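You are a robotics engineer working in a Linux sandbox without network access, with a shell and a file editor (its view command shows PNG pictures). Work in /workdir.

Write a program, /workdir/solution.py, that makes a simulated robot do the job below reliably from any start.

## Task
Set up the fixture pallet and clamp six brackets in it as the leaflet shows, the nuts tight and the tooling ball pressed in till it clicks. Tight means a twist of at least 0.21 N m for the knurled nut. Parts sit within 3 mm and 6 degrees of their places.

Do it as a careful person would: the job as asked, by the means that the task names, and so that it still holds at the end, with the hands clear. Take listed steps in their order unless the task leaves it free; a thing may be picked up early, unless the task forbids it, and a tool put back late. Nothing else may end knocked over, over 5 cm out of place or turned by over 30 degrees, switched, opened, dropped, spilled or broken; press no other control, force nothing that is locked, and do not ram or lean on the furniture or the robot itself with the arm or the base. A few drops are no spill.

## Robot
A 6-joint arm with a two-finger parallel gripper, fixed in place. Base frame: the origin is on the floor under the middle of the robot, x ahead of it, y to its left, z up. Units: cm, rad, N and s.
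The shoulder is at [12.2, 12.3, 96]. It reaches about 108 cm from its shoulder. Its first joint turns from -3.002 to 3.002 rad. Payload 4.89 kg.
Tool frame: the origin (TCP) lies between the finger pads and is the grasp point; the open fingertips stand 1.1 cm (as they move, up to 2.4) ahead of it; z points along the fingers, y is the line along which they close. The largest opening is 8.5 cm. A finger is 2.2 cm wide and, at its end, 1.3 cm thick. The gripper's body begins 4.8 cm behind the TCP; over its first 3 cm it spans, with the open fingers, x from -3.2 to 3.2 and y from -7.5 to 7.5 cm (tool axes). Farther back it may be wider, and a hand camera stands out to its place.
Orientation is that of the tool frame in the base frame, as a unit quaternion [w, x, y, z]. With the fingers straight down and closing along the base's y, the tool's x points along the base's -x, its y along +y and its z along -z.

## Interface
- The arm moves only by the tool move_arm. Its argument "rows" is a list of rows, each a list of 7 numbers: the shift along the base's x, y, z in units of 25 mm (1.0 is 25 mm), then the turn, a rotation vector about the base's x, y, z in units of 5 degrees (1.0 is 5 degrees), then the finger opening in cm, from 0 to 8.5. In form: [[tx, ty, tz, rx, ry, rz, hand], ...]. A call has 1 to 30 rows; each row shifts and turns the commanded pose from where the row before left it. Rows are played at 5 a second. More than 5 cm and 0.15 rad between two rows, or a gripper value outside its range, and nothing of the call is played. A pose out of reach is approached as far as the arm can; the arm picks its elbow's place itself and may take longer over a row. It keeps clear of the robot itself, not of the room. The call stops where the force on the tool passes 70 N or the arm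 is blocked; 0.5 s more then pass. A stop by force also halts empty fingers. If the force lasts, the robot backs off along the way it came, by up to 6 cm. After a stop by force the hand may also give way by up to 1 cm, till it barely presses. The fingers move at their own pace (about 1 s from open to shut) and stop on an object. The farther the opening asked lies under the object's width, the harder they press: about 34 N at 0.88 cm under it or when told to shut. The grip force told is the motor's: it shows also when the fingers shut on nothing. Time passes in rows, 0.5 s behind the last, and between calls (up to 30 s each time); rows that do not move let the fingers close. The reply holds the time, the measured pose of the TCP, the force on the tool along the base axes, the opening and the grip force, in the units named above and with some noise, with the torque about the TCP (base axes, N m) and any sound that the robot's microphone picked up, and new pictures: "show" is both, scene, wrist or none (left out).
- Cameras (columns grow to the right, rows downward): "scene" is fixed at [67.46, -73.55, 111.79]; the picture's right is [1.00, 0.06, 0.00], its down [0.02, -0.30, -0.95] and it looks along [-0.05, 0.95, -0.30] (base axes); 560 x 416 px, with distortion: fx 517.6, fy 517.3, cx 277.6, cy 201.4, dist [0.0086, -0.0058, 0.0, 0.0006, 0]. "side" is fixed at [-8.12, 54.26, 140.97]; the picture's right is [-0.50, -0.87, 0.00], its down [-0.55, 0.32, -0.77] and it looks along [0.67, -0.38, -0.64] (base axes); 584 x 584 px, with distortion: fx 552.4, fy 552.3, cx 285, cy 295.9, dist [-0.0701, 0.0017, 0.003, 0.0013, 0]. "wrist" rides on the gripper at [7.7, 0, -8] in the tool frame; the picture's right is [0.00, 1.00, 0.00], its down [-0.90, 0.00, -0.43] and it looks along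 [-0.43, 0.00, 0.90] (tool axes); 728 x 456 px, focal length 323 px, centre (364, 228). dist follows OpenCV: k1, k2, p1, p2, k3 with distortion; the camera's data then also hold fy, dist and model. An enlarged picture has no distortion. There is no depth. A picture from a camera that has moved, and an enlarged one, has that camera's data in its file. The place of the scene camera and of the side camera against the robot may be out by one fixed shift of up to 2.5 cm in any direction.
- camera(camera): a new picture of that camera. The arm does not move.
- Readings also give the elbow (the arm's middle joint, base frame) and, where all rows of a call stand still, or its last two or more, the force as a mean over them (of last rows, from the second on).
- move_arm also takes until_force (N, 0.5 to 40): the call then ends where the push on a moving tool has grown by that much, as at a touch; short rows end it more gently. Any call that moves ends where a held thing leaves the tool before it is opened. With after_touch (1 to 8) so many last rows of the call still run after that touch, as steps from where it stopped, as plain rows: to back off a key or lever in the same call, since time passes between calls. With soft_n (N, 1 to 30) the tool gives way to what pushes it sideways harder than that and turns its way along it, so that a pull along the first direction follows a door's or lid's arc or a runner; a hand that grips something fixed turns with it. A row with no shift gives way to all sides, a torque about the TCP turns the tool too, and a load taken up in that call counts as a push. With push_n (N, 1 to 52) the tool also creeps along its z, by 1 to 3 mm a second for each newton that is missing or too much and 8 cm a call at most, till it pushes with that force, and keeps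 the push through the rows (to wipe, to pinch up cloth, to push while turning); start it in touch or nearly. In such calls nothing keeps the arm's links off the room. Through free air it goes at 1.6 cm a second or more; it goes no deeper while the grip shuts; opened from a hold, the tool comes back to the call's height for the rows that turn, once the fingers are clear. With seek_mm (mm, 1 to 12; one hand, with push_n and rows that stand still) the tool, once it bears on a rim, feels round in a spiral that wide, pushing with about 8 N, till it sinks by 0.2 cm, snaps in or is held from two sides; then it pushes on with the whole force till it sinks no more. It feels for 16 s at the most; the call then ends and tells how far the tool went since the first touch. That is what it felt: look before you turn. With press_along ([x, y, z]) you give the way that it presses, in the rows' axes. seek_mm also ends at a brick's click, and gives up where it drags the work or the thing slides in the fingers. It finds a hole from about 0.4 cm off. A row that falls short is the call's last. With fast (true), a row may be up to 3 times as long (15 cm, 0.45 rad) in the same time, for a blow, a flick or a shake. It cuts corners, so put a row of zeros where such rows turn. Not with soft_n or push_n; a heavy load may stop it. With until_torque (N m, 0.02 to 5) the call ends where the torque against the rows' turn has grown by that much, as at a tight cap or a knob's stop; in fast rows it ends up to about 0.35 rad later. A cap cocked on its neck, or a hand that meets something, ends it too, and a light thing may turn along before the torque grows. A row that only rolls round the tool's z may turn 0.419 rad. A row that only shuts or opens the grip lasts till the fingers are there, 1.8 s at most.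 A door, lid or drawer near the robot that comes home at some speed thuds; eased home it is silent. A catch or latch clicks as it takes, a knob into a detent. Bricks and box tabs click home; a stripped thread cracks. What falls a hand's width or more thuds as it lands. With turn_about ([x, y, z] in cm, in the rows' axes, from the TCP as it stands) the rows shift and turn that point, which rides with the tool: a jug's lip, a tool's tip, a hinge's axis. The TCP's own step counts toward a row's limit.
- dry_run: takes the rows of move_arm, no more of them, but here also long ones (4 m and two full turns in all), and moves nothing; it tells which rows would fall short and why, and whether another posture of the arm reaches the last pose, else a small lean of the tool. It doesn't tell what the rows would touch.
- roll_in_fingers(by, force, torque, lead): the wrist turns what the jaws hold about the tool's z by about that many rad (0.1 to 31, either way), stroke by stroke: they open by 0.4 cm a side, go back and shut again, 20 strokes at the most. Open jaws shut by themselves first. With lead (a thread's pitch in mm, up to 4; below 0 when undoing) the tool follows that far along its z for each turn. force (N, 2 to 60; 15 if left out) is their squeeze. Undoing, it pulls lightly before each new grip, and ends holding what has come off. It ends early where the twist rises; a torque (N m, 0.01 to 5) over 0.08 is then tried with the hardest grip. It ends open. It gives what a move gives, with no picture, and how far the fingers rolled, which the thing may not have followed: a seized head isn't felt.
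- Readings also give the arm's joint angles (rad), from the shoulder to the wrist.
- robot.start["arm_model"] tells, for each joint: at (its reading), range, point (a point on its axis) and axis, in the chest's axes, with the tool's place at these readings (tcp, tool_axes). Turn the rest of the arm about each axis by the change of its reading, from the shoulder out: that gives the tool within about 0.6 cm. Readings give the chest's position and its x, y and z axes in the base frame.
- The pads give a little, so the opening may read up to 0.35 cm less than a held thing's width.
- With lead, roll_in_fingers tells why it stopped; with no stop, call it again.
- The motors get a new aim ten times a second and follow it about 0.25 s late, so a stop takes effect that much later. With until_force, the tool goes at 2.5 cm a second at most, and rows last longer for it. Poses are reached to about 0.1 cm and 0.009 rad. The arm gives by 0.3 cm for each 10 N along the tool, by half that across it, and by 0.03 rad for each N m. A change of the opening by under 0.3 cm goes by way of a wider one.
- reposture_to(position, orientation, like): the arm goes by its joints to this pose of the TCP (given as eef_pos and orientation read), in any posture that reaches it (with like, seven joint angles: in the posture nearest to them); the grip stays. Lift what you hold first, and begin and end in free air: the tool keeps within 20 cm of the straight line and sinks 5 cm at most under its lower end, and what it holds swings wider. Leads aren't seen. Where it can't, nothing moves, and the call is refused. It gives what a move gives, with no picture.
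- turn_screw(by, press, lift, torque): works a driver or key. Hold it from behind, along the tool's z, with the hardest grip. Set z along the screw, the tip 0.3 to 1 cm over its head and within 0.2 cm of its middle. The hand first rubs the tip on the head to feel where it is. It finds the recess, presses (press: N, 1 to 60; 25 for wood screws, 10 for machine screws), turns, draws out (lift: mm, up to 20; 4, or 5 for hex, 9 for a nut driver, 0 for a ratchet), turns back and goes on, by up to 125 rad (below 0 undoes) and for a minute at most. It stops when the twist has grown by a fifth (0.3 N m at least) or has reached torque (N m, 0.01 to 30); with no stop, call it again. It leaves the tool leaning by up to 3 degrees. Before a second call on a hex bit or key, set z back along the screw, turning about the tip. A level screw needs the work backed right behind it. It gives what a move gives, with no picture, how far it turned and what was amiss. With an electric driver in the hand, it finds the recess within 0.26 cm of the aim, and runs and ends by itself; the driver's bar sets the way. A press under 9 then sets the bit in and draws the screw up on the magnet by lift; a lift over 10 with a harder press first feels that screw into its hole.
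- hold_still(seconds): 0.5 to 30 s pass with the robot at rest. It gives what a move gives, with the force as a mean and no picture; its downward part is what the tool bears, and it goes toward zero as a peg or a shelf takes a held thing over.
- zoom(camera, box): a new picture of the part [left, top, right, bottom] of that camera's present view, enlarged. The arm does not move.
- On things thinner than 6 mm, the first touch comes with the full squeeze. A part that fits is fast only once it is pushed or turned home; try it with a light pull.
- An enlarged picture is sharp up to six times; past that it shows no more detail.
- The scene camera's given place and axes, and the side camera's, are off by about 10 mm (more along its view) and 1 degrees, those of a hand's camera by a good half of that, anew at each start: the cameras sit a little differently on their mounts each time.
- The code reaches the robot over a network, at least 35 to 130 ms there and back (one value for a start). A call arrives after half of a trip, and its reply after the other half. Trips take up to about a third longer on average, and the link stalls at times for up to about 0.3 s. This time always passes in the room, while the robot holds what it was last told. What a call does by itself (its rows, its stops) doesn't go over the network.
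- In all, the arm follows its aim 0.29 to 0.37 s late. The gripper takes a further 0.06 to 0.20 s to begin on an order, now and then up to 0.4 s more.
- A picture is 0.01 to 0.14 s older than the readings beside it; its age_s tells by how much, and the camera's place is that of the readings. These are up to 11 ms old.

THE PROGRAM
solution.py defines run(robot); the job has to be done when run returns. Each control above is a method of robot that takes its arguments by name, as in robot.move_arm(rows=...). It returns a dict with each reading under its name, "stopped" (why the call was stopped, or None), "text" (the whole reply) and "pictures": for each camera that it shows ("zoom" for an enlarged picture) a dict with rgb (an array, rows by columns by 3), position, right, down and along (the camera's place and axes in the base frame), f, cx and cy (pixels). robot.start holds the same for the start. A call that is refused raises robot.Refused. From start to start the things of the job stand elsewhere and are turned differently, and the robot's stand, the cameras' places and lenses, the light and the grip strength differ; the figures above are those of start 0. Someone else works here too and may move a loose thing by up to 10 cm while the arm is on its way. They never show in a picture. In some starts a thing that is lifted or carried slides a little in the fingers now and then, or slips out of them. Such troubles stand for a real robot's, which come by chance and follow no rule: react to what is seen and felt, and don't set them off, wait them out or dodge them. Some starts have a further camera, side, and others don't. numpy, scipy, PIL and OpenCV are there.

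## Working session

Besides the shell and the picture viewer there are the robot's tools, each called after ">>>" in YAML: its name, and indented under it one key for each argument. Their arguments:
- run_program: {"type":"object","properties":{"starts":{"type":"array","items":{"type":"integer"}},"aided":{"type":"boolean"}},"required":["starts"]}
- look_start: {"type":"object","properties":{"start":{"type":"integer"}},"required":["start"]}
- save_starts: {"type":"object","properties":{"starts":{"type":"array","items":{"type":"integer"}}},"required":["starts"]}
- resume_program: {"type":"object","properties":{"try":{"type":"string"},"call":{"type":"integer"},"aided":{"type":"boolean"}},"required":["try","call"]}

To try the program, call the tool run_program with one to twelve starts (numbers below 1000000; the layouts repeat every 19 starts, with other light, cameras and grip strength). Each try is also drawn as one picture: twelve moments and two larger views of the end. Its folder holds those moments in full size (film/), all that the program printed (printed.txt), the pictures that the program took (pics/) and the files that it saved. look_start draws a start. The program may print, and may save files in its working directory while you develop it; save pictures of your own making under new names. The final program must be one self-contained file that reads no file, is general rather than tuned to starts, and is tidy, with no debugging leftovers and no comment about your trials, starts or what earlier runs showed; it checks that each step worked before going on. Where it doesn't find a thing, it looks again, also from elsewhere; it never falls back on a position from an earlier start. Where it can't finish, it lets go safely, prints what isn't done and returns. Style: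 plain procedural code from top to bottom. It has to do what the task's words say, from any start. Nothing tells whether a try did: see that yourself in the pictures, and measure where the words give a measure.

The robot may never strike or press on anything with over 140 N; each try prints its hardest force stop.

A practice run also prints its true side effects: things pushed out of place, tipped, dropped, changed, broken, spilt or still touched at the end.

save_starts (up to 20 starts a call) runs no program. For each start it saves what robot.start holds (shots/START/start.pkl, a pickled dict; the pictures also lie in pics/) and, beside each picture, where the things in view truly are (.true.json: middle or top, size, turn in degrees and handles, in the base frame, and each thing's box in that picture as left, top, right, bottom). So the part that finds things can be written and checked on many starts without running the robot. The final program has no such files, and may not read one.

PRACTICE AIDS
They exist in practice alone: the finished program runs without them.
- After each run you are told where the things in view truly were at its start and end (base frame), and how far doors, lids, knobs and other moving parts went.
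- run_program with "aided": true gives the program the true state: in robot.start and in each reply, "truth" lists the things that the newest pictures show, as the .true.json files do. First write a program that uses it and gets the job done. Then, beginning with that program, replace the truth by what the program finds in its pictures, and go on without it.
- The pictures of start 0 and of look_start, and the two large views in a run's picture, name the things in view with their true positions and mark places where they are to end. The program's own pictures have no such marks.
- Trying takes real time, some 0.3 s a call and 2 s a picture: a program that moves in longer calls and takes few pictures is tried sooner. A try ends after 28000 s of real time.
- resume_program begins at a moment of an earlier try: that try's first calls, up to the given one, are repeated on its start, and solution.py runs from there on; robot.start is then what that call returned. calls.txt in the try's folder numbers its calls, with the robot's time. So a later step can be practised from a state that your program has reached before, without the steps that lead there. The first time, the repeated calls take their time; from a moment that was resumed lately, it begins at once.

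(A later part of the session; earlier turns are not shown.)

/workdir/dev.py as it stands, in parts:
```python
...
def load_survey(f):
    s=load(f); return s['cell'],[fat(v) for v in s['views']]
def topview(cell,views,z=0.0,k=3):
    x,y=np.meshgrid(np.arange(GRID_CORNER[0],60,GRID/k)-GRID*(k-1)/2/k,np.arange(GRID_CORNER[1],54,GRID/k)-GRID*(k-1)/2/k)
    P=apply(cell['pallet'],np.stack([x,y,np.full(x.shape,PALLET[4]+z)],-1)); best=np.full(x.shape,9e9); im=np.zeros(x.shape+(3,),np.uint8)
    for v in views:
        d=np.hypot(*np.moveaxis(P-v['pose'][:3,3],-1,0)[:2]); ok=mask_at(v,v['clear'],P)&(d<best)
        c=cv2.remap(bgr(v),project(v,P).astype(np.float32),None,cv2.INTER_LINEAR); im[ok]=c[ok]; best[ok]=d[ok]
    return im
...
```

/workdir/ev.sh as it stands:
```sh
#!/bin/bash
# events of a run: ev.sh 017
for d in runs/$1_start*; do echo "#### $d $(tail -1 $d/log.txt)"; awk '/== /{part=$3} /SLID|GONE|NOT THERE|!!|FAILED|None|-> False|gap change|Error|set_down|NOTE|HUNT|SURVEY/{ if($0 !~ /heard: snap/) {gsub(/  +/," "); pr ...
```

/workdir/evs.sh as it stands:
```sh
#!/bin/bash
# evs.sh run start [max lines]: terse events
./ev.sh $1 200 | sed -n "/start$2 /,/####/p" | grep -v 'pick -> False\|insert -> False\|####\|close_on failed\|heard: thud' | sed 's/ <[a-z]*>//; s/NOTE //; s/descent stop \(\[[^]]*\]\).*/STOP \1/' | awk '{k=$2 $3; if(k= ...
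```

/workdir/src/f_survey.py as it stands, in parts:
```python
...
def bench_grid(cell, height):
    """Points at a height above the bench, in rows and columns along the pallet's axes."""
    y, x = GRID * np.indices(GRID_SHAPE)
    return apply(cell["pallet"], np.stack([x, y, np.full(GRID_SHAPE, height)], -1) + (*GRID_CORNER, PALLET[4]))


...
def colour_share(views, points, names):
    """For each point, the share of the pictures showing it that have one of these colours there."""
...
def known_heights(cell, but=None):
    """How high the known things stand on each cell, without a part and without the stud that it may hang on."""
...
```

```bash
cd /workdir; for s in 41 44; do echo "# $s"; ./evs.sh 020 $s 50 110; done
```

```text
# 41
 30 SURVEY 55s
 88 held 0.95 [-0.01 -0.04 0.4 -0.12 -0.05 -0.12] SLID 
 106 set_down at [0.8 19.6 -2.2 y101] lean 29 1s
 202 held 0.83 [ 0. 0.05 0.5 -1.24 0.11 0.33] SLID 
 222 held 0.91 [-0.04 -0.08 0.27 0.9 -0.63 -0.23] SLID 
 242 held 0.87 [-0.05 0.03 0.36 -1.14 -0.13 0.39] SLID 
 257 set_down at [-12.0 16.4 -2.2 y90] lean 10 2s
 278 held 0.85 [-0.04 -0.16 0.54 1.5 -0.69 -0.28] SLID 
 508 set_down at [32.8 16.4 -2.2 y39] lean 10 1s
 531 !! move_arm stopped in row 10: the held thing left the tool; the commanded pose is [] [66.12, 28.63, 85.1
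 531 gap change 1.55 0.01 at [5.1 6.2 8.9 y-91 t179]
 541 HUNT ball r 12 0.20 [8.5 3.4 0.2 y-158 t93] 16s
 550 HUNT ball r 2 0.20 [8.1 3.2 -0.5 y171 t88] 11s
 568 SURVEY 5s
 571 look ball NOT THERE [27.6 7.6 -2.2 y45] 0.45 
   (+2 more)
 579 lacking ['ball'] NOTE
 589 HUNT ball r 12 0.11 [-24.7 51.8 -2.2 y-105 t78] 13s
 598 HUNT ball r 12 0.24 [-64.9 36.9 -1.2 y-168 t97] 13s
 609 HUNT ball r 12 0.09 [-59.9 14.1 -2.1 y67 t3] 10s
 627 SURVEY 4s
 630 look ball NOT THERE [22.4 7.8 -2.2 y45] 0.55 
 630 lacking ['ball'] NOTE
 640 HUNT ball r 12 0.33 [27.0 38.9 0.4 y-150 t130] 12s
 650 HUNT ball r 2 0.65 [25.4 41.1 -1.6 y-3 t87] 5s
 667 SURVEY 1s
# 44
 30 SURVEY 44s
 46 look nest NOT THERE [1.8 19.5 -2.2 y97] 0.00 
 56 HUNT nest r 12 0.76 [-5.7 25.1 -2.3 y-93] 50s
 66 HUNT nest r 2 0.88 [-5.8 25.1 -2.3 y87] 11s
 124 set_down at [-5.6 21.2 -2.2 y87] lean 20 1s
 148 held 0.96 [ 0.02 0.09 0.61 -0.2 0.36 -0.16] SLID 
 242 !! move_arm stopped in row 10: the held thing left the tool; the commanded pose is [] [39.78, 55.16, 84.1
 242 gap change 5.76 0.01 at [-22.3 6.4 7.9 y-68 t180]
 252 HUNT bracket r 12 0.74 [-24.8 6.7 -1.9 y-43] 51s
 261 HUNT bracket r 2 1.01 [-24.8 6.8 -1.9 y-43] 22s
 319 held 0.85 [-0.01 -0. 0.35 0.96 -0.55 -0.48] SLID 
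 553 set_down at [24.8 29.2 -2.2 y52] lean 10 1s
 594 gap change 1.61 1.27 at [37.2 10.2 4.6 y-139 t180]
 598 held 0.54 [-0.02 0.04 1.36 -0.26 -5.1 -0. ] SLID 
 601 held 0.73 [-0.09 0.02 0.35 -0.28 3.29 0.03] SLID 
 606 seat ball [-0. 0.01 0.43 0. 0. 0. ] 0.83 NOTE
   (+2 more)
 631 HUNT ball r 12 0.27 [4.7 5.9 3.2 y-15 t172] 11s
 640 HUNT ball r 2 0.50 [4.9 5.9 4.2 y135 t174] 7s
 651 !! move_arm None ['heard: pop'] [59.13, 36.9, 83.01] 1.55 [0.4, -0.1, -0.3]
 651 set_down at [4.8 6.3 4.3 y116 t174] lean 30 0s
 660 look ball NOT THERE [4.8 6.3 4.3 y116 t174] 0.33 
 670 HUNT ball r 12 0.20 [8.9 8.9 -1.3 y-76 t88] 12s
 688 SURVEY 3s
 691 look ball NOT THERE [32.6 7.6 -2.2 y45] 0.47 
   (+1 more)
 695 lacking ['ball'] NOTE
 705 HUNT ball r 12 0.24 [-29.1 32.8 -1.9 y175 t86] 10s
 715 HUNT ball r 2 0.29 [-30.7 33.9 -0.4 y90 t117] 5s
 725 HUNT ball r 12 0.10 [-30.7 47.6 -1.8 y86 t84] 9s
 734 HUNT ball r 12 0.32 [-48.9 2.0 1.6 y-150 t164] 11s
 743 HUNT ball r 2 0.35 [-49.0 2.0 1.5 y-0 t172] 5s
 761 SURVEY 4s
 764 look ball NOT THERE [22.5 7.8 -2.2 y45] 0.47 
   (+1 more)
 768 lacking ['ball'] NOTE
 779 HUNT ball r 12 0.27 [-54.3 2.1 1.8 y-135 t164] 9s
 788 HUNT ball r 2 0.21 [-56.8 1.9 -1.5 y-21 t92] 5s
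 798 HUNT ball r 12 0.05 [12.8 44.0 3.8 y-105 t165] 7s
 807 HUNT ball r 12 0.09 [1.1 -2.7 -0.8 y-90 t95] 9s
 825 SURVEY 5s
 828 look ball NOT THERE [32.3 7.6 -2.2 y45] 0.41 
   (+2 more)
 834 lacking ['ball'] NOTE
 844 HUNT ball r 12 0.26 [-36.6 -1.9 -1.7 y-3 t89] 14s
 853 HUNT ball r 2 0.05 [-36.0 -2.3 -1.4 y-106 t90] 4s
 863 HUNT ball r 12 0.21 [-22.3 15.8 -1.6 y0 t92] 10s
 872 HUNT ball r 2 0.07 [-20.9 19.8 -1.0 y89 t104] 3s
 882 HUNT ball r 12 0.37 [6.6 29.9 -1.4 y-8 t92] 8s
 892 HUNT ball r 2 0.60 [6.5 29.8 -1.5 y-60 t90] 4s
```

```bash
cd /workdir; cat > t26.py <<'E'
from dev import *
import sys
out=[]
for f in sys.argv[1:]:
    cell,views=load_survey(f)
    a=topview(cell,views,0,2)
    pts=bench_grid(cell,0.7); sh=colour_share(views,pts,['shiny','red','orange'])
    h=np.dstack([cell['fixtures']*120,sh*255*(known_heights(cell)==0),(cell['others']>0)*200]).astype(np.uint8); h=cv2.resize(h,None,fx=2,fy=2,interpolation=cv2.INTER_NEAREST)
    c=cv2.findContours(cv2.resize(cell['open'],None,fx=2,fy=2,interpolation=cv2.INTER_NEAREST),cv2.RETR_LIST,cv2.CHAIN_APPROX_SIMPLE)[0]
    for im in (a,h):
        cv2.drawContours(im,c,-1,(255,0,255),1)
    out.append(np.hstack([a[40:h.shape[0],:580],h[40:,:580]]))
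cv2.imwrite('m.png',np.vstack(out))
E
rm -f m.png; python3 t26.py runs/020_start41/survey2.pkl runs/020_start44/survey2.pkl runs/020_start44/survey3.pkl; awk '$1>=650' runs/020_start41/log.txt | cut -c1-150 | head -5; awk '$1>=585 && $1<=660' runs/020_start44/log.txt | sed 's/  */ /g' | cut -c1-170
```

```text
 650    HUNT ball r 2 0.65 [25.4 41.1 -1.6 y-3 t87] 5s
 667 SURVEY 1s
 667    lacking [] 
 684 SURVEY 1s
 684    lacking [] 
 587 look ball [37.3 10.4 -2.2 y45] 0.82 moved [ 0.01 0.04 0. -0. ] 
 594 gap change 1.61 1.27 at [37.2 10.2 4.6 y-139 t180]
 598 held 0.54 [-0.02 0.04 1.36 -0.26 -5.1 -0. ] SLID 
 600 lower 8 True from [-0.03 0.03] to [ 0. -0.01 0.96 0.06 0.05 -0.23] [1.2, -0.7, -1.8]
 601 held 0.73 [-0.09 0.02 0.35 -0.28 3.29 0.03] SLID 
 603 !! move_arm stopped in row 15: the force on the tool changed by as much as was ask ['heard: snap'] [59.04, 35.98, 81.4] 1.25 [-0.9, -1.4, 1.9]
 606 seat ball [-0. 0.01 0.43 0. 0. 0. ] 0.83 NOTE
 613 seat ball [-0.01 -0.02 0.34 0. 0. 0. ] 0.79 NOTE
 621 seat ball [-0.01 -0.01 0.35 0. 0. 0. ] 0.84 NOTE
 631 HUNT ball r 12 0.27 [4.7 5.9 3.2 y-15 t172] 11s
 640 HUNT ball r 2 0.50 [4.9 5.9 4.2 y135 t174] 7s
 640 == ball [4.9 5.9 4.2 y135 t174] to [4.8 6.0 0.3 y90] sim 1525 real 2562
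 644 look ball [4.8 6.3 4.2 y135 t174] 0.63 moved [ 0.17 0.36 -0.01 0. ] 
 644 grasp cost 9.44 fit 0 w 1.6 open 2.3 lean 30 posture [16.43 2.49]
 651 !! move_arm None ['heard: pop'] [59.13, 36.9, 83.01] 1.55 [0.4, -0.1, -0.3]
 651 set_down at [4.8 6.3 4.3 y116 t174] lean 30 0s
 654 held 0.52 [ 0.07 0.06 0.22 0.09 -1.96 -0.09] 
 657 == ball [4.8 6.3 4.3 y116 t174] to [4.8 6.0 0.3 y90] sim 1563 real 2600
 660 look ball NOT THERE [4.8 6.3 4.3 y116 t174] 0.33 
```

```bash
cd /workdir; ls runs/020_start44 | grep -E '^[dh]0(59|60|61|62|63|64)'.*jpg; python3 - <<'E'
import cv2,numpy as np,glob
a=cv2.imread('m.png'); R='runs/020_start44/'
fs=sorted(glob.glob(R+'d059[0-9]*held.jpg')+glob.glob(R+'d060*.jpg')+glob.glob(R+'d062*.jpg'))[:4]
b=np.hstack([cv2.resize(cv2.imread(f)[:,136:592],(290,290),interpolation=cv2.INTER_AREA) for f in fs]); print(fs)
b=np.pad(b,((0,0),(0,a.shape[1]-b.shape[1]),(0,0))); cv2.imwrite('m.png',np.vstack([a,b]))
E
```

```text
d0598_ball_held.jpg
d0601_ball_held.jpg
d0606_ball_seat.jpg
d0613_ball_seat.jpg
d0621_ball_seat.jpg
d0644_ball_look.jpg
h0631_ball.jpg
h0640_ball.jpg
['runs/020_start44/d0598_ball_held.jpg', 'runs/020_start44/d0601_ball_held.jpg', 'runs/020_start44/d0606_ball_seat.jpg', 'runs/020_start44/d0621_ball_seat.jpg']
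```

View /workdir/m.png

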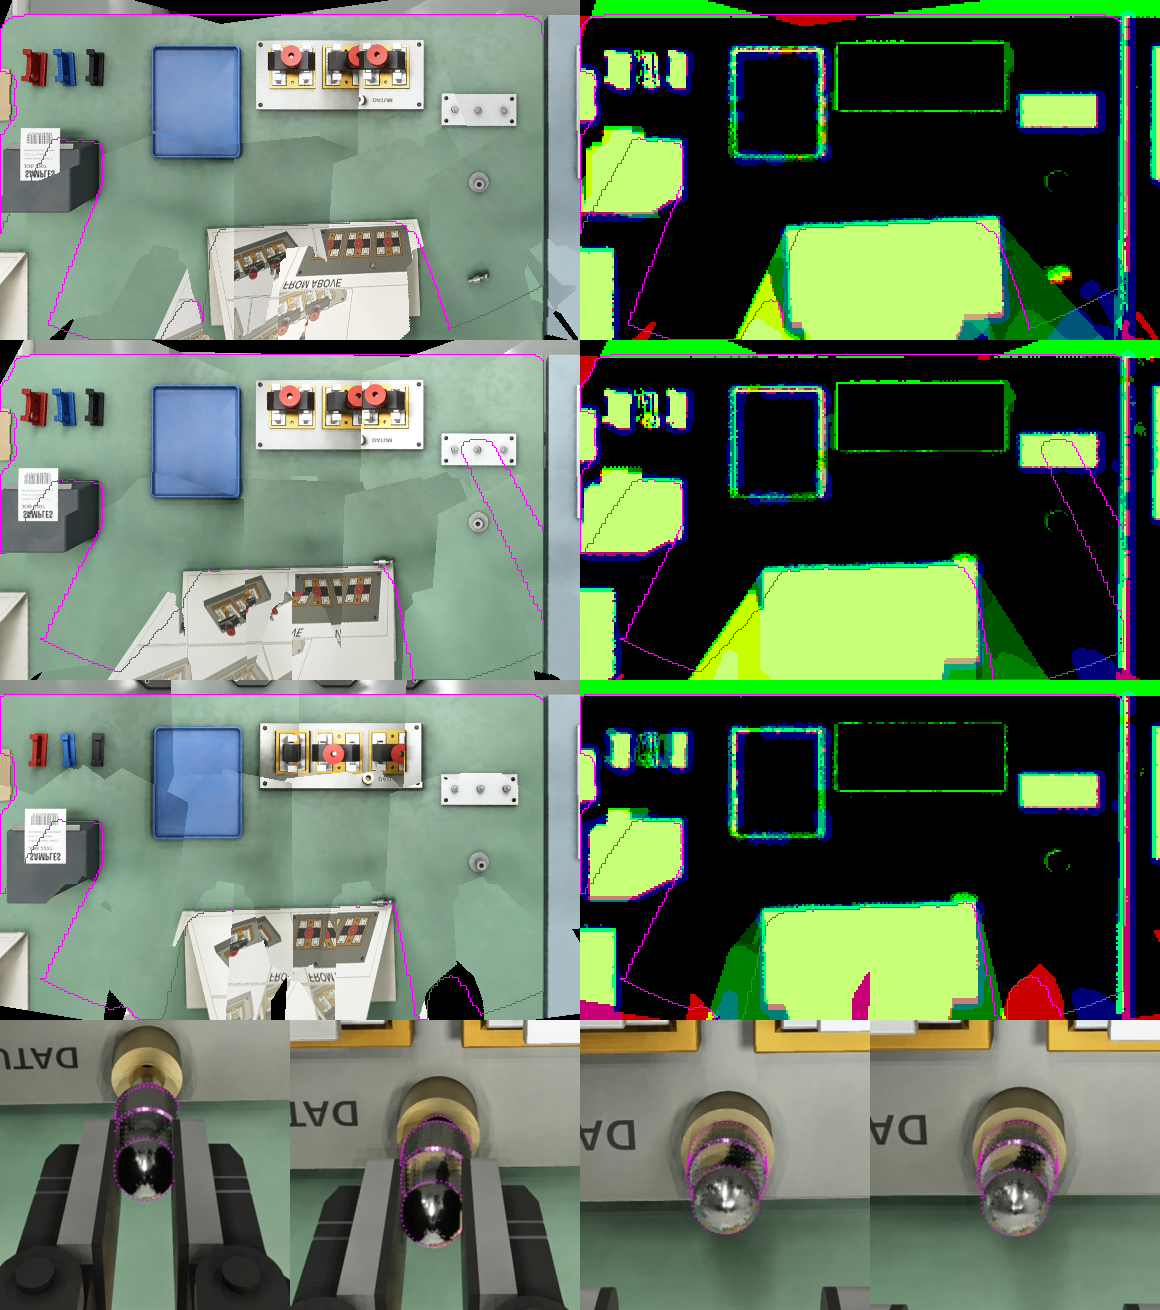

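```bash
cd /workdir; for d in runs/020*; do grep -h -B1 'seat ball' $d/log.txt | sed 's/  */ /g; s/move_arm stopped in row//; s/the force on the tool changed by as much as was ask//' | tr '\n' ' ' | cut -c1-150; echo; done; grep -h 'seat nut' runs/020*/log.txt | sed 's/.*\[//; s/\].*//' | awk '{printf "%s ",$3}'; echo; grep -h ROLL runs/020_start38/log.txt | cut -c1-260 | head -4; grep -c ROLL runs/020*/log.txt | cut -d: -f2 | tr '\n' ' '; grep -h -A12 'roll_in' runs/020_start38/calls.txt | head -3 | cut -c1-300
```

```text
 569 !!  13:  ['heard: snap'] [62.29, 10.96, 80.22] 1.62 [0.8, 0.2, 0.2]  572 seat ball [ 0.03 -0.04 -0.01 0. 0. 0. ] 0.78  

 534 !!  13:  ['heard: snap'] [65.83, 21.54, 80.39] 1.62 [0.2, -0.4, 1.2]  537 seat ball [-0.01 0.01 0.05 0. 0. -0. ] 0.81  

 691 !!  13:  ['heard: snap'] [65.9, 35.78, 80.33] 1.6 [0.6, -0.5, -0.4]  694 seat ball [-0.02 0.01 0.03 0. 0. 0. ] 0.84  


 674 !!  14:  ['heard: snap'] [65.8, 35.7, 80.21] 1.61 [0.8, -0.1, 0.9]  677 seat ball [ 0.03 -0.04 0.01 0. 0. -0. ] 0.83  

 567 !!  14:  ['heard: snap'] [62.33, 39.29, 80.47] 1.62 [0.1, -1.0, 1.6]  570 seat ball [-0.02 -0.05 0.12 0. 0. -0. ] 0.82  

 603 !!  15:  ['heard: snap'] [59.04, 35.98, 81.4] 1.25 [-0.9, -1.4, 1.9]  606 seat ball [-0. 0.01 0.43 0. 0. 0. ] 0.83 NOTE  613 seat ball [-0.01 -0.

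 565 !!  15:  ['heard: snap'] [58.82, 28.69, 80.21] 1.6 [-1.7, 0.3, 0.4]  568 seat ball [ 0.02 -0. 0.08 0. 0. -0. ] 0.87  

 555 !!  12:  ['heard: snap'] [55.23, 25.09, 80.28] 1.53 [-1.0, 0.0, 0.9]  558 seat ball [ 0.01 -0. -0. 0. 0. -0. ] 0.82  

 541 !!  14:  ['heard: snap'] [65.78, 28.6, 80.23] 1.57 [0.0, 0.0, 1.2]  544 seat ball [-0.01 -0.02 -0.09 0. 0. -0. ] 0.84  

 530 !!  12:  ['heard: snap'] [65.85, 21.61, 80.36] 1.58 [-3.4, 0.2, -0.3]  533 seat ball [ 0.02 0.01 0.14 0. 0. -0. ] 0.86  

 580 !!  13:  ['heard: snap'] [58.76, 21.56, 80.3] 1.59 [0.5, 0.2, 0.8]  583 seat ball [ 0.01 0. 0.06 0. 0. -0. ] 0.81  

-0.11 0. 0.02 -0.03 -0. -0.03 -0.08 -0.07 -0.09 0.01 0. -0.04 -0.11 -0.08 -0.04 -0.02 -0.04 -0. 0. 0.05 -0.05 0.03 0.05 -0.05 -0.07 -0.06 -0.07 -0.08 -0.02 -0.04 -0.01 0.04 -0.05 -0.02 0.01 -0. 
 505      ROLL ['eef_pos: [47.83, 16.92, 84.72]', 'wrist_force: [-0.4, 0.2, 0.2]', 'fingers rolled: 19.024', 'strokes: 7']
 506      ROLL ['eef_pos: [47.86, 16.92, 84.36]', 'wrist_force: [0.0, 0.1, 0.4]', 'fingers rolled: 14.696', 'strokes: 7', 'stopped: the twist at the wrist rose to the torque asked for']
 530      ROLL ['eef_pos: [54.66, 10.13, 84.5]', 'wrist_force: [0.1, 0.5, 1.3]', 'fingers rolled: 19.199', 'strokes: 7']
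 531      ROLL ['eef_pos: [54.69, 10.06, 84.27]', 'wrist_force: [0.2, 0.5, -0.5]', 'fingers rolled: 14.696', 'strokes: 7', 'stopped: the twist at the wrist rose to the torque asked for']
6 6 8 6 6 6 8 9 7 6 6 6 505 911.4 s roll_in_fingers
506 986.6 s roll_in_fingers
507 988.0 s move_arm
```

```bash
cd /workdir && wc -l src/* && cat build.sh && cat src/a_head* src/b_geom* src/c_models*
```

```text
   14 src/a_head.py
  366 src/b_geom.py
  158 src/c_models.py
  243 src/d_arm.py
  113 src/e_pallet.py
  377 src/f_survey.py
  304 src/g_pick.py
  215 src/h_place.py
 1790 total
#!/bin/bash
# usage: build.sh [extra dev file]
cd /workdir; cat src/*.py $@ > solution.py; python3 -m py_compile solution.py && echo built
"""Set up the fixture pallet: three nests, six brackets, three straps, washers and nuts, and the tooling ball.

Lengths are in cm and angles in rad.  A pose is a 4 x 4 matrix.  The pallet's frame has its origin at the foot of
the middle stud, x along the studs towards the datum bush, y to the back and z up.  A part's frame has its origin in
the middle of its underside.
"""
from functools import lru_cache

import cv2
import numpy as np
from scipy.optimize import least_squares
from scipy.spatial import ConvexHull
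from scipy.spatial.transform import Rotation

# ---------------------------------------------------------------- poses

UP = np.array([0.0, 0.0, 1.0])


def make_pose(shift=(0, 0, 0), turn=(0, 0, 0)):
    pose = np.eye(4)
    pose[:3, :3] = cv2.Rodrigues(np.array(turn, float))[0]
    pose[:3, 3] = shift
    return pose


def flat_pose(x, y, z, yaw=0.0):
    return make_pose((x, y, z), (0, 0, yaw))


def raised(pose, height):
    return flat_pose(0, 0, height) @ pose


def inverse(pose):
    return np.linalg.inv(pose)


def apply(pose, points):
    return np.asarray(points, float) @ pose[:3, :3].T + pose[:3, 3]


def turn_of(pose):
    return Rotation.from_matrix(pose[:3, :3]).as_rotvec()


def yaw_of(pose):
    return np.arctan2(pose[1, 0], pose[0, 0])


def shifted(pose, values):
    """The pose moved by values[:3] and turned about its own origin by values[3:], in the outer frame's axes."""
    turn = (0, 0, values[3]) if len(values) == 4 else values[3:]
    return flat_pose(*(pose[:3, 3] + values[:3])) @ make_pose(turn=turn) @ flat_pose(*-pose[:3, 3]) @ pose


def difference(pose, other):
    """The shift and turn that take the other pose to this one."""
    return np.r_[pose[:3, 3] - other[:3, 3], turn_of(pose @ inverse(other))]


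def wrap(angle, period=2 * np.pi):
    return (angle + period / 2) % period - period / 2


def unit(vectors):
    return vectors / np.maximum(np.linalg.norm(vectors, axis=-1, keepdims=True), 1e-9)


def span(a, b):
    """Distance between two points, seen from above."""
    return float(np.hypot(a[0] - b[0], a[1] - b[1]))


def best_of(scored):
    """The (score, thing) pair with the highest score."""
    return max(scored, key=lambda item: item[0])


# ---------------------------------------------------------------- wire models

def new_model(step):
    """Fixed edges, round bodies whose outline depends on the view, and convex solids that hide edges."""
    return {"step": step, "edges": [], "rods": [], "balls": [], "pieces": [], "solids": []}


def add_line(model, a, b):
    a, b = np.array(a, float), np.array(b, float)
    count = max(2, int(round(np.linalg.norm(b - a) / model["step"])))
    share = (np.arange(count)[:, None] + 1.0) / (count + 1)
    model["edges"].append((a + share * (b - a), np.tile(unit(b - a), (count, 1))))


def add_loop(model, corners):
    for a, b in zip(corners, corners[1:] + corners[:1]):
        add_line(model, a, b)


def rectangle(x0, x1, y0, y1, z):
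    return [(x0, y0, z), (x1, y0, z), (x1, y1, z), (x0, y1, z)]


def add_circle(model, centre, radius, axis=2):
    count = max(14, int(round(2 * np.pi * radius / model["step"])))
    angle = np.arange(count) * 2 * np.pi / count
    radial = np.roll(np.stack([np.cos(angle), np.sin(angle), 0 * angle], 1), axis - 2, 1)
    tangent = np.roll(np.stack([-np.sin(angle), np.cos(angle), 0 * angle], 1), axis - 2, 1)
    model["edges"].append((np.array(centre) + radius * radial, tangent))


def add_hole(model, x, y, radius, height):
    add_circle(model, (x, y, 0), radius)
    add_circle(model, (x, y, height), radius)


def solid_of(corners):
    """The convex body round some corners, as the normals and offsets of its faces."""
    faces = np.unique(ConvexHull(corners).equations.round(5), axis=0)
    return faces[:, :3], -faces[:, 3]


def add_solid(model, corners):
    model["pieces"].append(np.array(corners, float))
    model["solids"].append(solid_of(corners))


def block(x0, x1, y0, y1, z0, z1):
    return rectangle(x0, x1, y0, y1, z0) + rectangle(x0, x1, y0, y1, z1)


def prism(x, y, radius, z0, z1):
    return [(x + radius * np.cos(a), y + radius * np.sin(a), z) for a in np.arange(16) * np.pi / 8 for z in (z0, z1)]


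def add_box(model, x0, x1, y0, y1, z0, z1):
    top, bottom = rectangle(x0, x1, y0, y1, z1), rectangle(x0, x1, y0, y1, z0)
    add_loop(model, top)
    add_loop(model, bottom)
    for a, b in zip(top, bottom):
        add_line(model, a, b)
    add_solid(model, top + bottom)


def add_rod(model, x, y, radius, z0, z1, rims=()):
    model["rods"].append((x, y, radius, z0, z1))
    add_solid(model, prism(x, y, 0.995 * radius, z0, z1))
    for z in rims:
        add_circle(model, (x, y, z), radius)


def points_on(pieces, spacing):
    """The corners of some convex pieces and the points halfway between them, thinned out to a spacing."""
    points = np.vstack([((corners[:, None] + corners) / 2).reshape(-1, 3) for corners in pieces])
    return points[np.unique((points / spacing).round(), axis=0, return_index=True)[1]]


def hidden(points, eye, solids):
    """Which points have a solid between themselves and the eye."""
    result = np.zeros(len(points), bool)
    for normals, offsets in solids:
        outside = normals @ points.T - (offsets - 0.015)[:, None]
        rate = (normals @ eye - offsets + 0.015)[:, None] - outside + 1e-9
        crossing = -outside / rate
        first = np.where(rate < 0, crossing, 0).max(0, initial=0)
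        result |= first < np.where(rate < 0, 1, crossing).min(0, initial=1)
    return result


def outline(model, eye):
    """The model's edges as seen from the eye, hidden ones included: a list of (points, tangents)."""
    edges = list(model["edges"])
    for x, y, radius, z0, z1 in model["rods"]:
        count = max(2, int(round((z1 - z0) / model["step"])))
        heights = z0 + (z1 - z0) * (np.arange(count) + 1.0) / (count + 1)
        away = span(eye, (x, y))
        if away > 3 * radius:
            for side in (-1, 1):
                angle = np.arctan2(eye[1] - y, eye[0] - x) + side * np.arccos(radius / away)
                foot = np.array([x + radius * np.cos(angle), y + radius * np.sin(angle), 0])
                edges.append((foot + heights[:, None] * UP, np.tile(UP, (count, 1))))
    for centre, radius in model["balls"]:
        sight = unit(eye - centre)
        first = unit(np.cross(sight, (0.6, 0.8, 0)))
        second = np.cross(sight, first)
        angle = np.arange(40)[:, None] * np.pi / 20
        edges.append((centre + radius * (np.cos(angle) * first + np.sin(angle) * second),
                      np.cos(angle) * second - np.sin(angle) * first))
    return edges


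# ---------------------------------------------------------------- pictures

def project(view, points):
    local = (points - view["pose"][:3, 3]) @ view["pose"][:3, :3]
    return view["centre"] + view["f"] * local[..., :2] / np.maximum(local[..., 2:], 0.5)


def sight_lines(view, pixels):
    flat = (np.asarray(pixels, float) - view["centre"]) / view["f"]
    return np.concatenate([flat, np.ones_like(flat[..., :1])], -1) @ view["pose"][:3, :3].T


def on_plane(view, pixels, z):
    lines, eye = sight_lines(view, pixels), view["pose"][:3, 3]
    return eye + lines * (z - eye[2]) / np.minimum(lines[..., 2:], -1e-3)


def in_picture(view, pixels, margin):
    height, width = view["rgb"].shape[:2]
    u, v = pixels[..., 0], pixels[..., 1]
    return (u >= margin) & (v >= margin) & (u <= width - 1 - margin) & (v <= height - 1 - margin)


def mask_at(view, mask, points):
    """A mask's values at points in the room; False outside the picture."""
    pixels = project(view, points)
    spots = np.rint(pixels).astype(int)
    return in_picture(view, pixels, 0) & mask[spots[..., 1].clip(0, mask.shape[0] - 1),
                                              spots[..., 0].clip(0, mask.shape[1] - 1)]


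def disc(radius):
    return cv2.getStructuringElement(cv2.MORPH_ELLIPSE, (2 * radius + 1, 2 * radius + 1))


def silhouette(view, pieces, margin):
    """The pixels that some convex pieces cover, and a margin round them."""
    covered = np.zeros(view["rgb"].shape[:2], np.uint8)
    for corners in pieces:
        cv2.fillConvexPoly(covered, cv2.convexHull(project(view, corners).astype(np.int32)), 1)
    return cv2.dilate(covered, disc(margin)) > 0


def sample(image, pixels):
    grid = np.asarray(pixels, np.float32).reshape(len(pixels), -1, 2)
    values = cv2.remap(image, grid, None, cv2.INTER_LINEAR, borderMode=cv2.BORDER_REPLICATE)
    return values.reshape(pixels.shape[:-1] + image.shape[2:])


def tones(view):
    """The picture with its dark shades spread out, so that edges count alike on black and on bright parts."""
    if "tones" not in view:
        view["tones"] = cv2.GaussianBlur(np.sqrt(view["rgb"].astype(np.float32) + 6) * 16, (0, 0), 0.9)
    return view["tones"]


def seen_edges(view, model, pose):
    """The visible edge points in the model's frame, their pixels, and the edges' normals in the picture."""
    eye = apply(inverse(pose), view["pose"][:3, 3])
    edges = outline(model, eye)
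    points, tangents = np.vstack([e[0] for e in edges]), np.vstack([e[1] for e in edges])
    world = apply(pose, points)
    pixels = project(view, world)
    keep = in_picture(view, pixels, 4) & (np.abs(np.sum(unit(eye - points) * tangents, 1)) < 0.96)
    keep &= ~hidden(points, eye, model["solids"])
    doubtful = keep & ~mask_at(view, view["unscreened"], world)
    if doubtful.any():
        keep[doubtful] = ~hidden(world[doubtful], view["pose"][:3, 3], view["screens"])
    along = unit(project(view, apply(pose, points + 0.01 * tangents)) - pixels)
    return points[keep], pixels[keep], np.stack([-along[:, 1], along[:, 0]], 1)[keep]


def match_edges(view, pixels, normals, reach):
    """For each model point, the offset (px) along its normal to the likeliest edge, and how clear that edge is."""
    steps = np.arange(-int(reach) - 2, int(reach) + 3)
    along = np.stack([normals[:, 1], -normals[:, 0]], 1)
    grid = (pixels[:, None, None] + steps[:, None, None] * normals[:, None, None]
            + np.linspace(-2, 2, 3)[:, None] * along[:, None, None])
    profile = sample(tones(view), grid).mean(2)
    slope = np.linalg.norm(profile[:, 2:] - profile[:, :-2], axis=2) / 2
    before, here, after = slope[:, :-2], slope[:, 1:-1], slope[:, 2:]
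    steps = steps[2:-2]
    merit = np.sqrt(here) * ((here >= before) & (here > after)) * np.exp(-0.7 * (steps / reach) ** 2)
    rows, best = np.arange(len(pixels)), merit.argmax(1)
    a, b, c = before[rows, best], here[rows, best], after[rows, best]
    offset = steps[best] + np.clip((a - c) / np.minimum(2 * (a - 2 * b + c), -1e-6), -0.5, 0.5)
    return offset, np.clip((b - 1.2) / 5, 0, 1) * (merit[rows, best] > 0)


def pixels_per_cm(view, pose):
    return view["f"] / np.linalg.norm(view["pose"][:3, 3] - pose[:3, 3])


def fit_edges(model, scene_of, spread, reaches):
    """Fit parameters so that the model's edges fall on the pictures' edges.

    scene_of(parameters) gives a list of (view, pose of the model); the parameters start at zero and are expected
    within spread.  reaches (cm) says how far edges are looked for in each round.
    """
    spread = np.array(spread, float)
    values = np.zeros(len(spread))
    for reach in reaches:
        matches = []
        for view, pose in scene_of(values):
            points, pixels, normals = seen_edges(view, model, pose)
            reach_px = max(2.0, reach * pixels_per_cm(view, pose))
            offset, clear = match_edges(view, pixels, normals, reach_px) if len(points) else (np.zeros(0),) * 2
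            matches.append((points, pixels + offset[:, None] * normals, normals, clear, np.full(len(points), reach_px)))

        def misses(trial):
            return np.concatenate([np.sum((project(view, apply(pose, m[0])) - m[1]) * m[2], 1)
                                   for (view, pose), m in zip(scene_of(trial), matches)])

        clear, scale = np.concatenate([m[3] for m in matches]), 0.3 * np.concatenate([m[4] for m in matches])
        miss = misses(values)
        slopes = np.stack([(misses(values + 1e-4 * step) - miss) / 1e-4 for step in np.eye(len(values))], 1)
        change = np.zeros(len(values))
        for widen in (2.5, 1.5, 1.0, 1.0):
            weight = clear / (1 + ((miss + slopes @ change) / (widen * scale)) ** 2) ** 2 / (3 * scale) ** 2
            change = -np.linalg.solve(slopes.T @ (slopes * weight[:, None]) + np.diag(spread ** -2),
                                      slopes.T @ (weight * miss) + values / spread ** 2)
        values = values + change
    return values


def double_angle(normals):
    return np.stack([normals[:, 0] ** 2 - normals[:, 1] ** 2, 2 * normals[:, 0] * normals[:, 1]], 1)


def edge_field(view, shrink):
    """Edge directions as double-angle vectors, at 1 / shrink of the picture's size and within its focus, if any."""
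    if ("field", shrink) not in view:
        small, focus = (cv2.resize(image, None, fx=1 / shrink, fy=1 / shrink, interpolation=cv2.INTER_AREA)
                        for image in (tones(view), view.get("focus", np.ones(view["rgb"].shape[:2], np.float32))))
        gx, gy = cv2.Sobel(small, -1, 1, 0) / 8, cv2.Sobel(small, -1, 0, 1) / 8
        xx, yy, xy = (cv2.transform(product, np.ones((1, 3))) for product in (gx * gx, gy * gy, gx * gy))
        view["field", shrink] = np.dstack([xx - yy, 2 * xy]) * (focus / (xx + yy + 40))[..., None]
    return view["field", shrink]


def agreement(view, model, pose, slack=0.05):
    """The share of the model's visible edge points that have an edge of the right direction within slack."""
    points, pixels, normals = seen_edges(view, model, pose)
    if len(points) < 12:
        return 0.0
    slack_px = max(1.0, slack * pixels_per_cm(view, pose))
    offset, clear = match_edges(view, pixels, normals, slack_px + 2)
    found = sample(edge_field(view, 1), pixels + offset[:, None] * normals)
    parallel = np.sum(unit(found) * double_angle(normals), 1) > 0.5
    return float(np.mean(np.minimum(2 * clear, 1) * (np.abs(offset) < slack_px) * parallel))


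def slide_scores(view, model, pose, shifts, step):
    """How well the model's edges suit the picture after each of many shifts, which lie about step apart."""
    points, _, normals = seen_edges(view, model, pose)
    if len(points) < 12:
        return np.zeros(len(shifts))
    shrink, some = max(1, int(round(step * pixels_per_cm(view, pose)))), slice(None, None, 1 + len(points) // 160)
    local = apply(inverse(view["pose"]) @ pose, points[some]).T.astype(np.float32)
    moves = (shifts @ view["pose"][:3, :3]).T.astype(np.float32)
    scale = np.float32(view["f"] / shrink) / (local[2] + moves[2][:, None])
    u, v = ((local[k] + moves[k][:, None]) * scale + np.float32((view["centre"][k] + 0.5) / shrink - 0.5) for k in (0, 1))
    found = cv2.remap(edge_field(view, shrink), u, v, cv2.INTER_NEAREST).reshape(len(shifts), -1)
    return found @ double_angle(normals[some]).ravel().astype(np.float32) / local.shape[1]


def peaks(views, model, pose, radius, turns, step, count):
    """Slide the model by up to radius and turn it about the vertical; gives the best few (score, pose), set apart."""
    ticks = np.arange(-np.ceil(radius / step), np.ceil(radius / step) + 1) * step
    shifts = np.stack(np.meshgrid(ticks, ticks, 0), -1).reshape(-1, 3)
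    shifts = shifts[np.linalg.norm(shifts, axis=1) <= radius + step / 2]
    middle, fits = flat_pose(*apply(pose, model["middle"])), []
    poses = [middle @ flat_pose(0, 0, 0, turn) @ inverse(middle) @ pose for turn in turns]
    scores = np.array([np.mean([slide_scores(view, model, turned, shifts, step) for view in views], 0) for turned in poses])
    for _ in range(count):
        turn, shift = np.unravel_index(scores.argmax(), scores.shape)
        fits.append((scores[turn, shift], flat_pose(*shifts[shift]) @ poses[turn]))
        scores[:, np.linalg.norm(shifts - shifts[shift], axis=1) < 3.5 * step] = -1
    return fits


def search(views, model, pose, radius, turns, step):
    return peaks(views, model, pose, radius, turns, step, 1)[0]


def refine(views, model, pose, spread, reaches):
    """The pose that fits best; spread is how far it may shift (3 values) and turn (1 or 3 values)."""
    return shifted(pose, fit_edges(model, lambda v: [(view, shifted(pose, v)) for view in views], spread, reaches))


# ---------------------------------------------------------------- the parts, as made

BENCH_HEIGHT = 74.0     # only a first guess: the pallet's measured height replaces it
PALLET = (-16.4, 16.4, -5.22, 7.62, -2.2, 0.0)
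STUDS = (-9.6, 0.0, 9.6)
STUD_TOP = 6.3
BUSH = (4.8, 6.0, 1.6)


def pallet_model():
    model = new_model(0.3)
    add_loop(model, rectangle(*PALLET[:4], 0))
    add_solid(model, block(*PALLET))
    for x in STUDS:
        add_rod(model, x, 0, 0.378, 0, STUD_TOP - 0.1, [0])
        add_circle(model, (x, 0, STUD_TOP), 0.275)
        for y in (-2.8, 2.8):
            add_rod(model, x, y, 0.29, 0, 0.5, [0])
    add_rod(model, *BUSH[:2], 1.0, 0, BUSH[2], [0, BUSH[2]])
    add_circle(model, BUSH, 0.5)
    for x in (-15.6, 15.6):
        for y in (-4.4, 6.8):
            add_circle(model, (x, y, 0.02), 0.435)
    return dict(model, middle=np.array([0, 1.2, 0]))


def nest_model():
    model = new_model(0.2)
    add_box(model, -4.19, 4.19, -3.88, 3.88, 0, 1.2)
    add_rod(model, 0, 0, 0.9, 1.2, 3.35, [1.2, 3.35])
    add_hole(model, 0, 0, 0.45, 3.4)
    for side in (-1, 1):
        add_hole(model, 0, 2.8 * side, 0.32, 1.2)
        add_loop(model, rectangle(1.04 * side, 3.76 * side, -3.46, 3.46, 1.2))
    return dict(model, middle=np.array([0, 0, 1.2]))


def bracket_model():
    """The big bore is at the +y end."""
    model = new_model(0.15)
    add_box(model, -1.195, 1.195, -3.29, 3.29, 0, 0.7)
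    add_box(model, -0.685, 0.685, 1.9, 2.89, 3.28, 3.6)
    add_box(model, -0.685, 0.685, -2.89, -1.9, 3.28, 3.6)
    add_solid(model, block(-0.4, 0.4, -2.8, 2.8, 0.7, 3.0))
    for x in (-0.4, 0.4):
        add_line(model, (x, -1.6, 3.0), (x, 1.6, 3.0))
        add_line(model, (x, -2.8, 0.7), (x, 2.8, 0.7))
    return dict(model, middle=np.array([0, 0, 1.6]))


def bores_model():
    """Only the bracket's two bores: they tell its ends apart."""
    model = dict(bracket_model(), step=0.1, edges=[])
    for x in (-0.4, 0.4):
        add_circle(model, (x, 1.7, 1.9), 0.8, 0)
        add_circle(model, (x, -1.2, 1.8), 0.3, 0)
    return model


def strap_model():
    model = new_model(0.15)
    add_loop(model, rectangle(-3.79, 3.79, -1.38, 1.38, 0))
    add_loop(model, rectangle(-2.6, 2.6, -1.38, 1.38, 1.2))
    add_hole(model, 0, 0, 0.5, 1.2)
    for end in (-1, 1):
        add_line(model, (3.79 * end, -1.38, 0.8), (3.79 * end, 1.38, 0.8))
        for y in (-1.38, 1.38):
            add_line(model, (3.79 * end, y, 0.8), (2.6 * end, y, 1.2))
            add_line(model, (3.79 * end, y, 0), (3.79 * end, y, 0.8))
    add_solid(model, block(-3.79, 3.79, -1.38, 1.38, 0, 0.8) + rectangle(-2.6, 2.6, -1.38, 1.38, 1.2))
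    return dict(model, middle=np.array([0, 0, 0.6]))


def chamfers_model():
    """Only the upper edges of the strap's chamfers: they tell its top from its underside."""
    model = dict(strap_model(), step=0.08, edges=[])
    for x in (-2.6, 2.6):
        add_line(model, (x, -1.2, 1.2), (x, 1.2, 1.2))
    return model


def washer_model():
    model = new_model(0.1)
    add_rod(model, 0, 0, 1.2, 0.03, 0.57, [0.03, 0.57])
    add_hole(model, 0, 0, 0.445, 0.6)
    return dict(model, middle=np.array([0, 0, 0.3]))


def nut_model():
    model = new_model(0.1)
    add_rod(model, 0, 0, 1.47, 0.6, 1.8, [0.6, 1.8])
    add_rod(model, 0, 0, 0.9, 0, 0.6, [0])
    add_hole(model, 0, 0, 0.425, 1.8)
    return dict(model, middle=np.array([0, 0, 1.2]))


def ball_model():
    model = new_model(0.1)
    add_solid(model, prism(0, 0, 0.25, 0, 0.14))
    add_rod(model, 0, 0, 0.392, 0.14, 1.3, [0.14])
    add_rod(model, 0, 0, 0.795, 1.3, 2.43, [1.3, 2.43])
    add_circle(model, (0, 0, 2.5), 0.735)
    add_rod(model, 0, 0, 0.3, 2.5, 3.1)
    model["balls"].append((np.array([0, 0, 3.63]), 0.623))
    add_solid(model, prism(0, 0, 0.6, 3.5, 3.76) + prism(0, 0, 0.3, 3.1, 4.15))
    return dict(model, middle=np.array([0, 0, 2.2]))


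def holder_model():
    """The ball's empty holder stays where it is; it is looked for only because it resembles a washer."""
    model = new_model(0.12)
    add_rod(model, 0, 0, 1.99, 0, 0.28, [0, 0.28])
    add_rod(model, 0, 0, 0.9, 0.28, 1.97, [0.28, 1.97])
    add_circle(model, (0, 0, 1.97), 0.45)
    return dict(model, middle=np.array([0, 0, 0.6]))


MODELS = {"pallet": pallet_model(), "nest": nest_model(), "bracket": bracket_model(), "strap": strap_model(),
          "washer": washer_model(), "nut": nut_model(), "ball": ball_model(), "holder": holder_model(),
          "bores": bores_model(), "chamfers": chamfers_model()}
SIZE = {"nest": (8.4, 7.8, 3.4), "bracket": (2.4, 6.6, 3.6), "strap": (7.6, 2.76, 1.2), "washer": (2.4, 2.4, 0.6),
        "nut": (3.0, 3.0, 1.8), "ball": (1.6, 1.6, 4.3), "holder": (4.0, 4.0, 2.0)}
POINTS = {kind: points_on(MODELS[kind]["pieces"], 0.5) for kind in SIZE}
ROUND = ("washer", "nut", "ball", "holder")
# The sides on which a part can lie, its underside first, and from what tilt it drops back on to each.
SIDES = {"nest": [((0, 0, -1), 0.4), ((1, 0, 0), 0), ((-1, 0, 0), 0)],
         "bracket": [((0, 0, -1), 0.35), ((0.985, 0, 0.173), 0.2), ((-0.985, 0, 0.173), 0.2), ((0, 0, 1), 0)],
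         "strap": [((0, 0, -1), 0.6), ((0, 1, 0), 0.08), ((0, -1, 0), 0.08), ((0, 0, 1), 0.3)],
         "washer": [((0, 0, -1), 0.5)],
         "nut": [((0, 0, -1), 0.25), ((1, 0, 0), 0.08), ((-1, 0, 0), 0.08), ((0, 0, 1), 0.3)],
         "ball": [((0, 0, -1), 0), ((1, 0, 0), 0), ((-1, 0, 0), 0)]}


def middle_of(kind, pose):
    return apply(pose, MODELS[kind]["middle"])


def underside(kind, pose):
    """The height of a part's lowest point."""
    return min(apply(pose, corners)[:, 2].min() for corners in MODELS[kind]["pieces"])


def upright(pose):
    return pose[2, 2] > 0.9999


def turned_over(kind, pose):
    return pose @ make_pose((0, 0, SIZE[kind][2]), (np.pi, 0, 0))


def resting_pose(kind, pose, side, height):
    """The pose turned about the part's middle until a side of it is down, with that side at a height."""
    down, middle = unit(pose[:3, :3] @ side), flat_pose(*middle_of(kind, pose))
    turn = unit(np.cross(UP, down) + (1e-8, 0, 0)) * np.arccos(np.clip(-down[2], -1, 1))
    pose = middle @ make_pose(turn=turn) @ inverse(middle) @ pose
    return raised(pose, height - underside(kind, pose))
```

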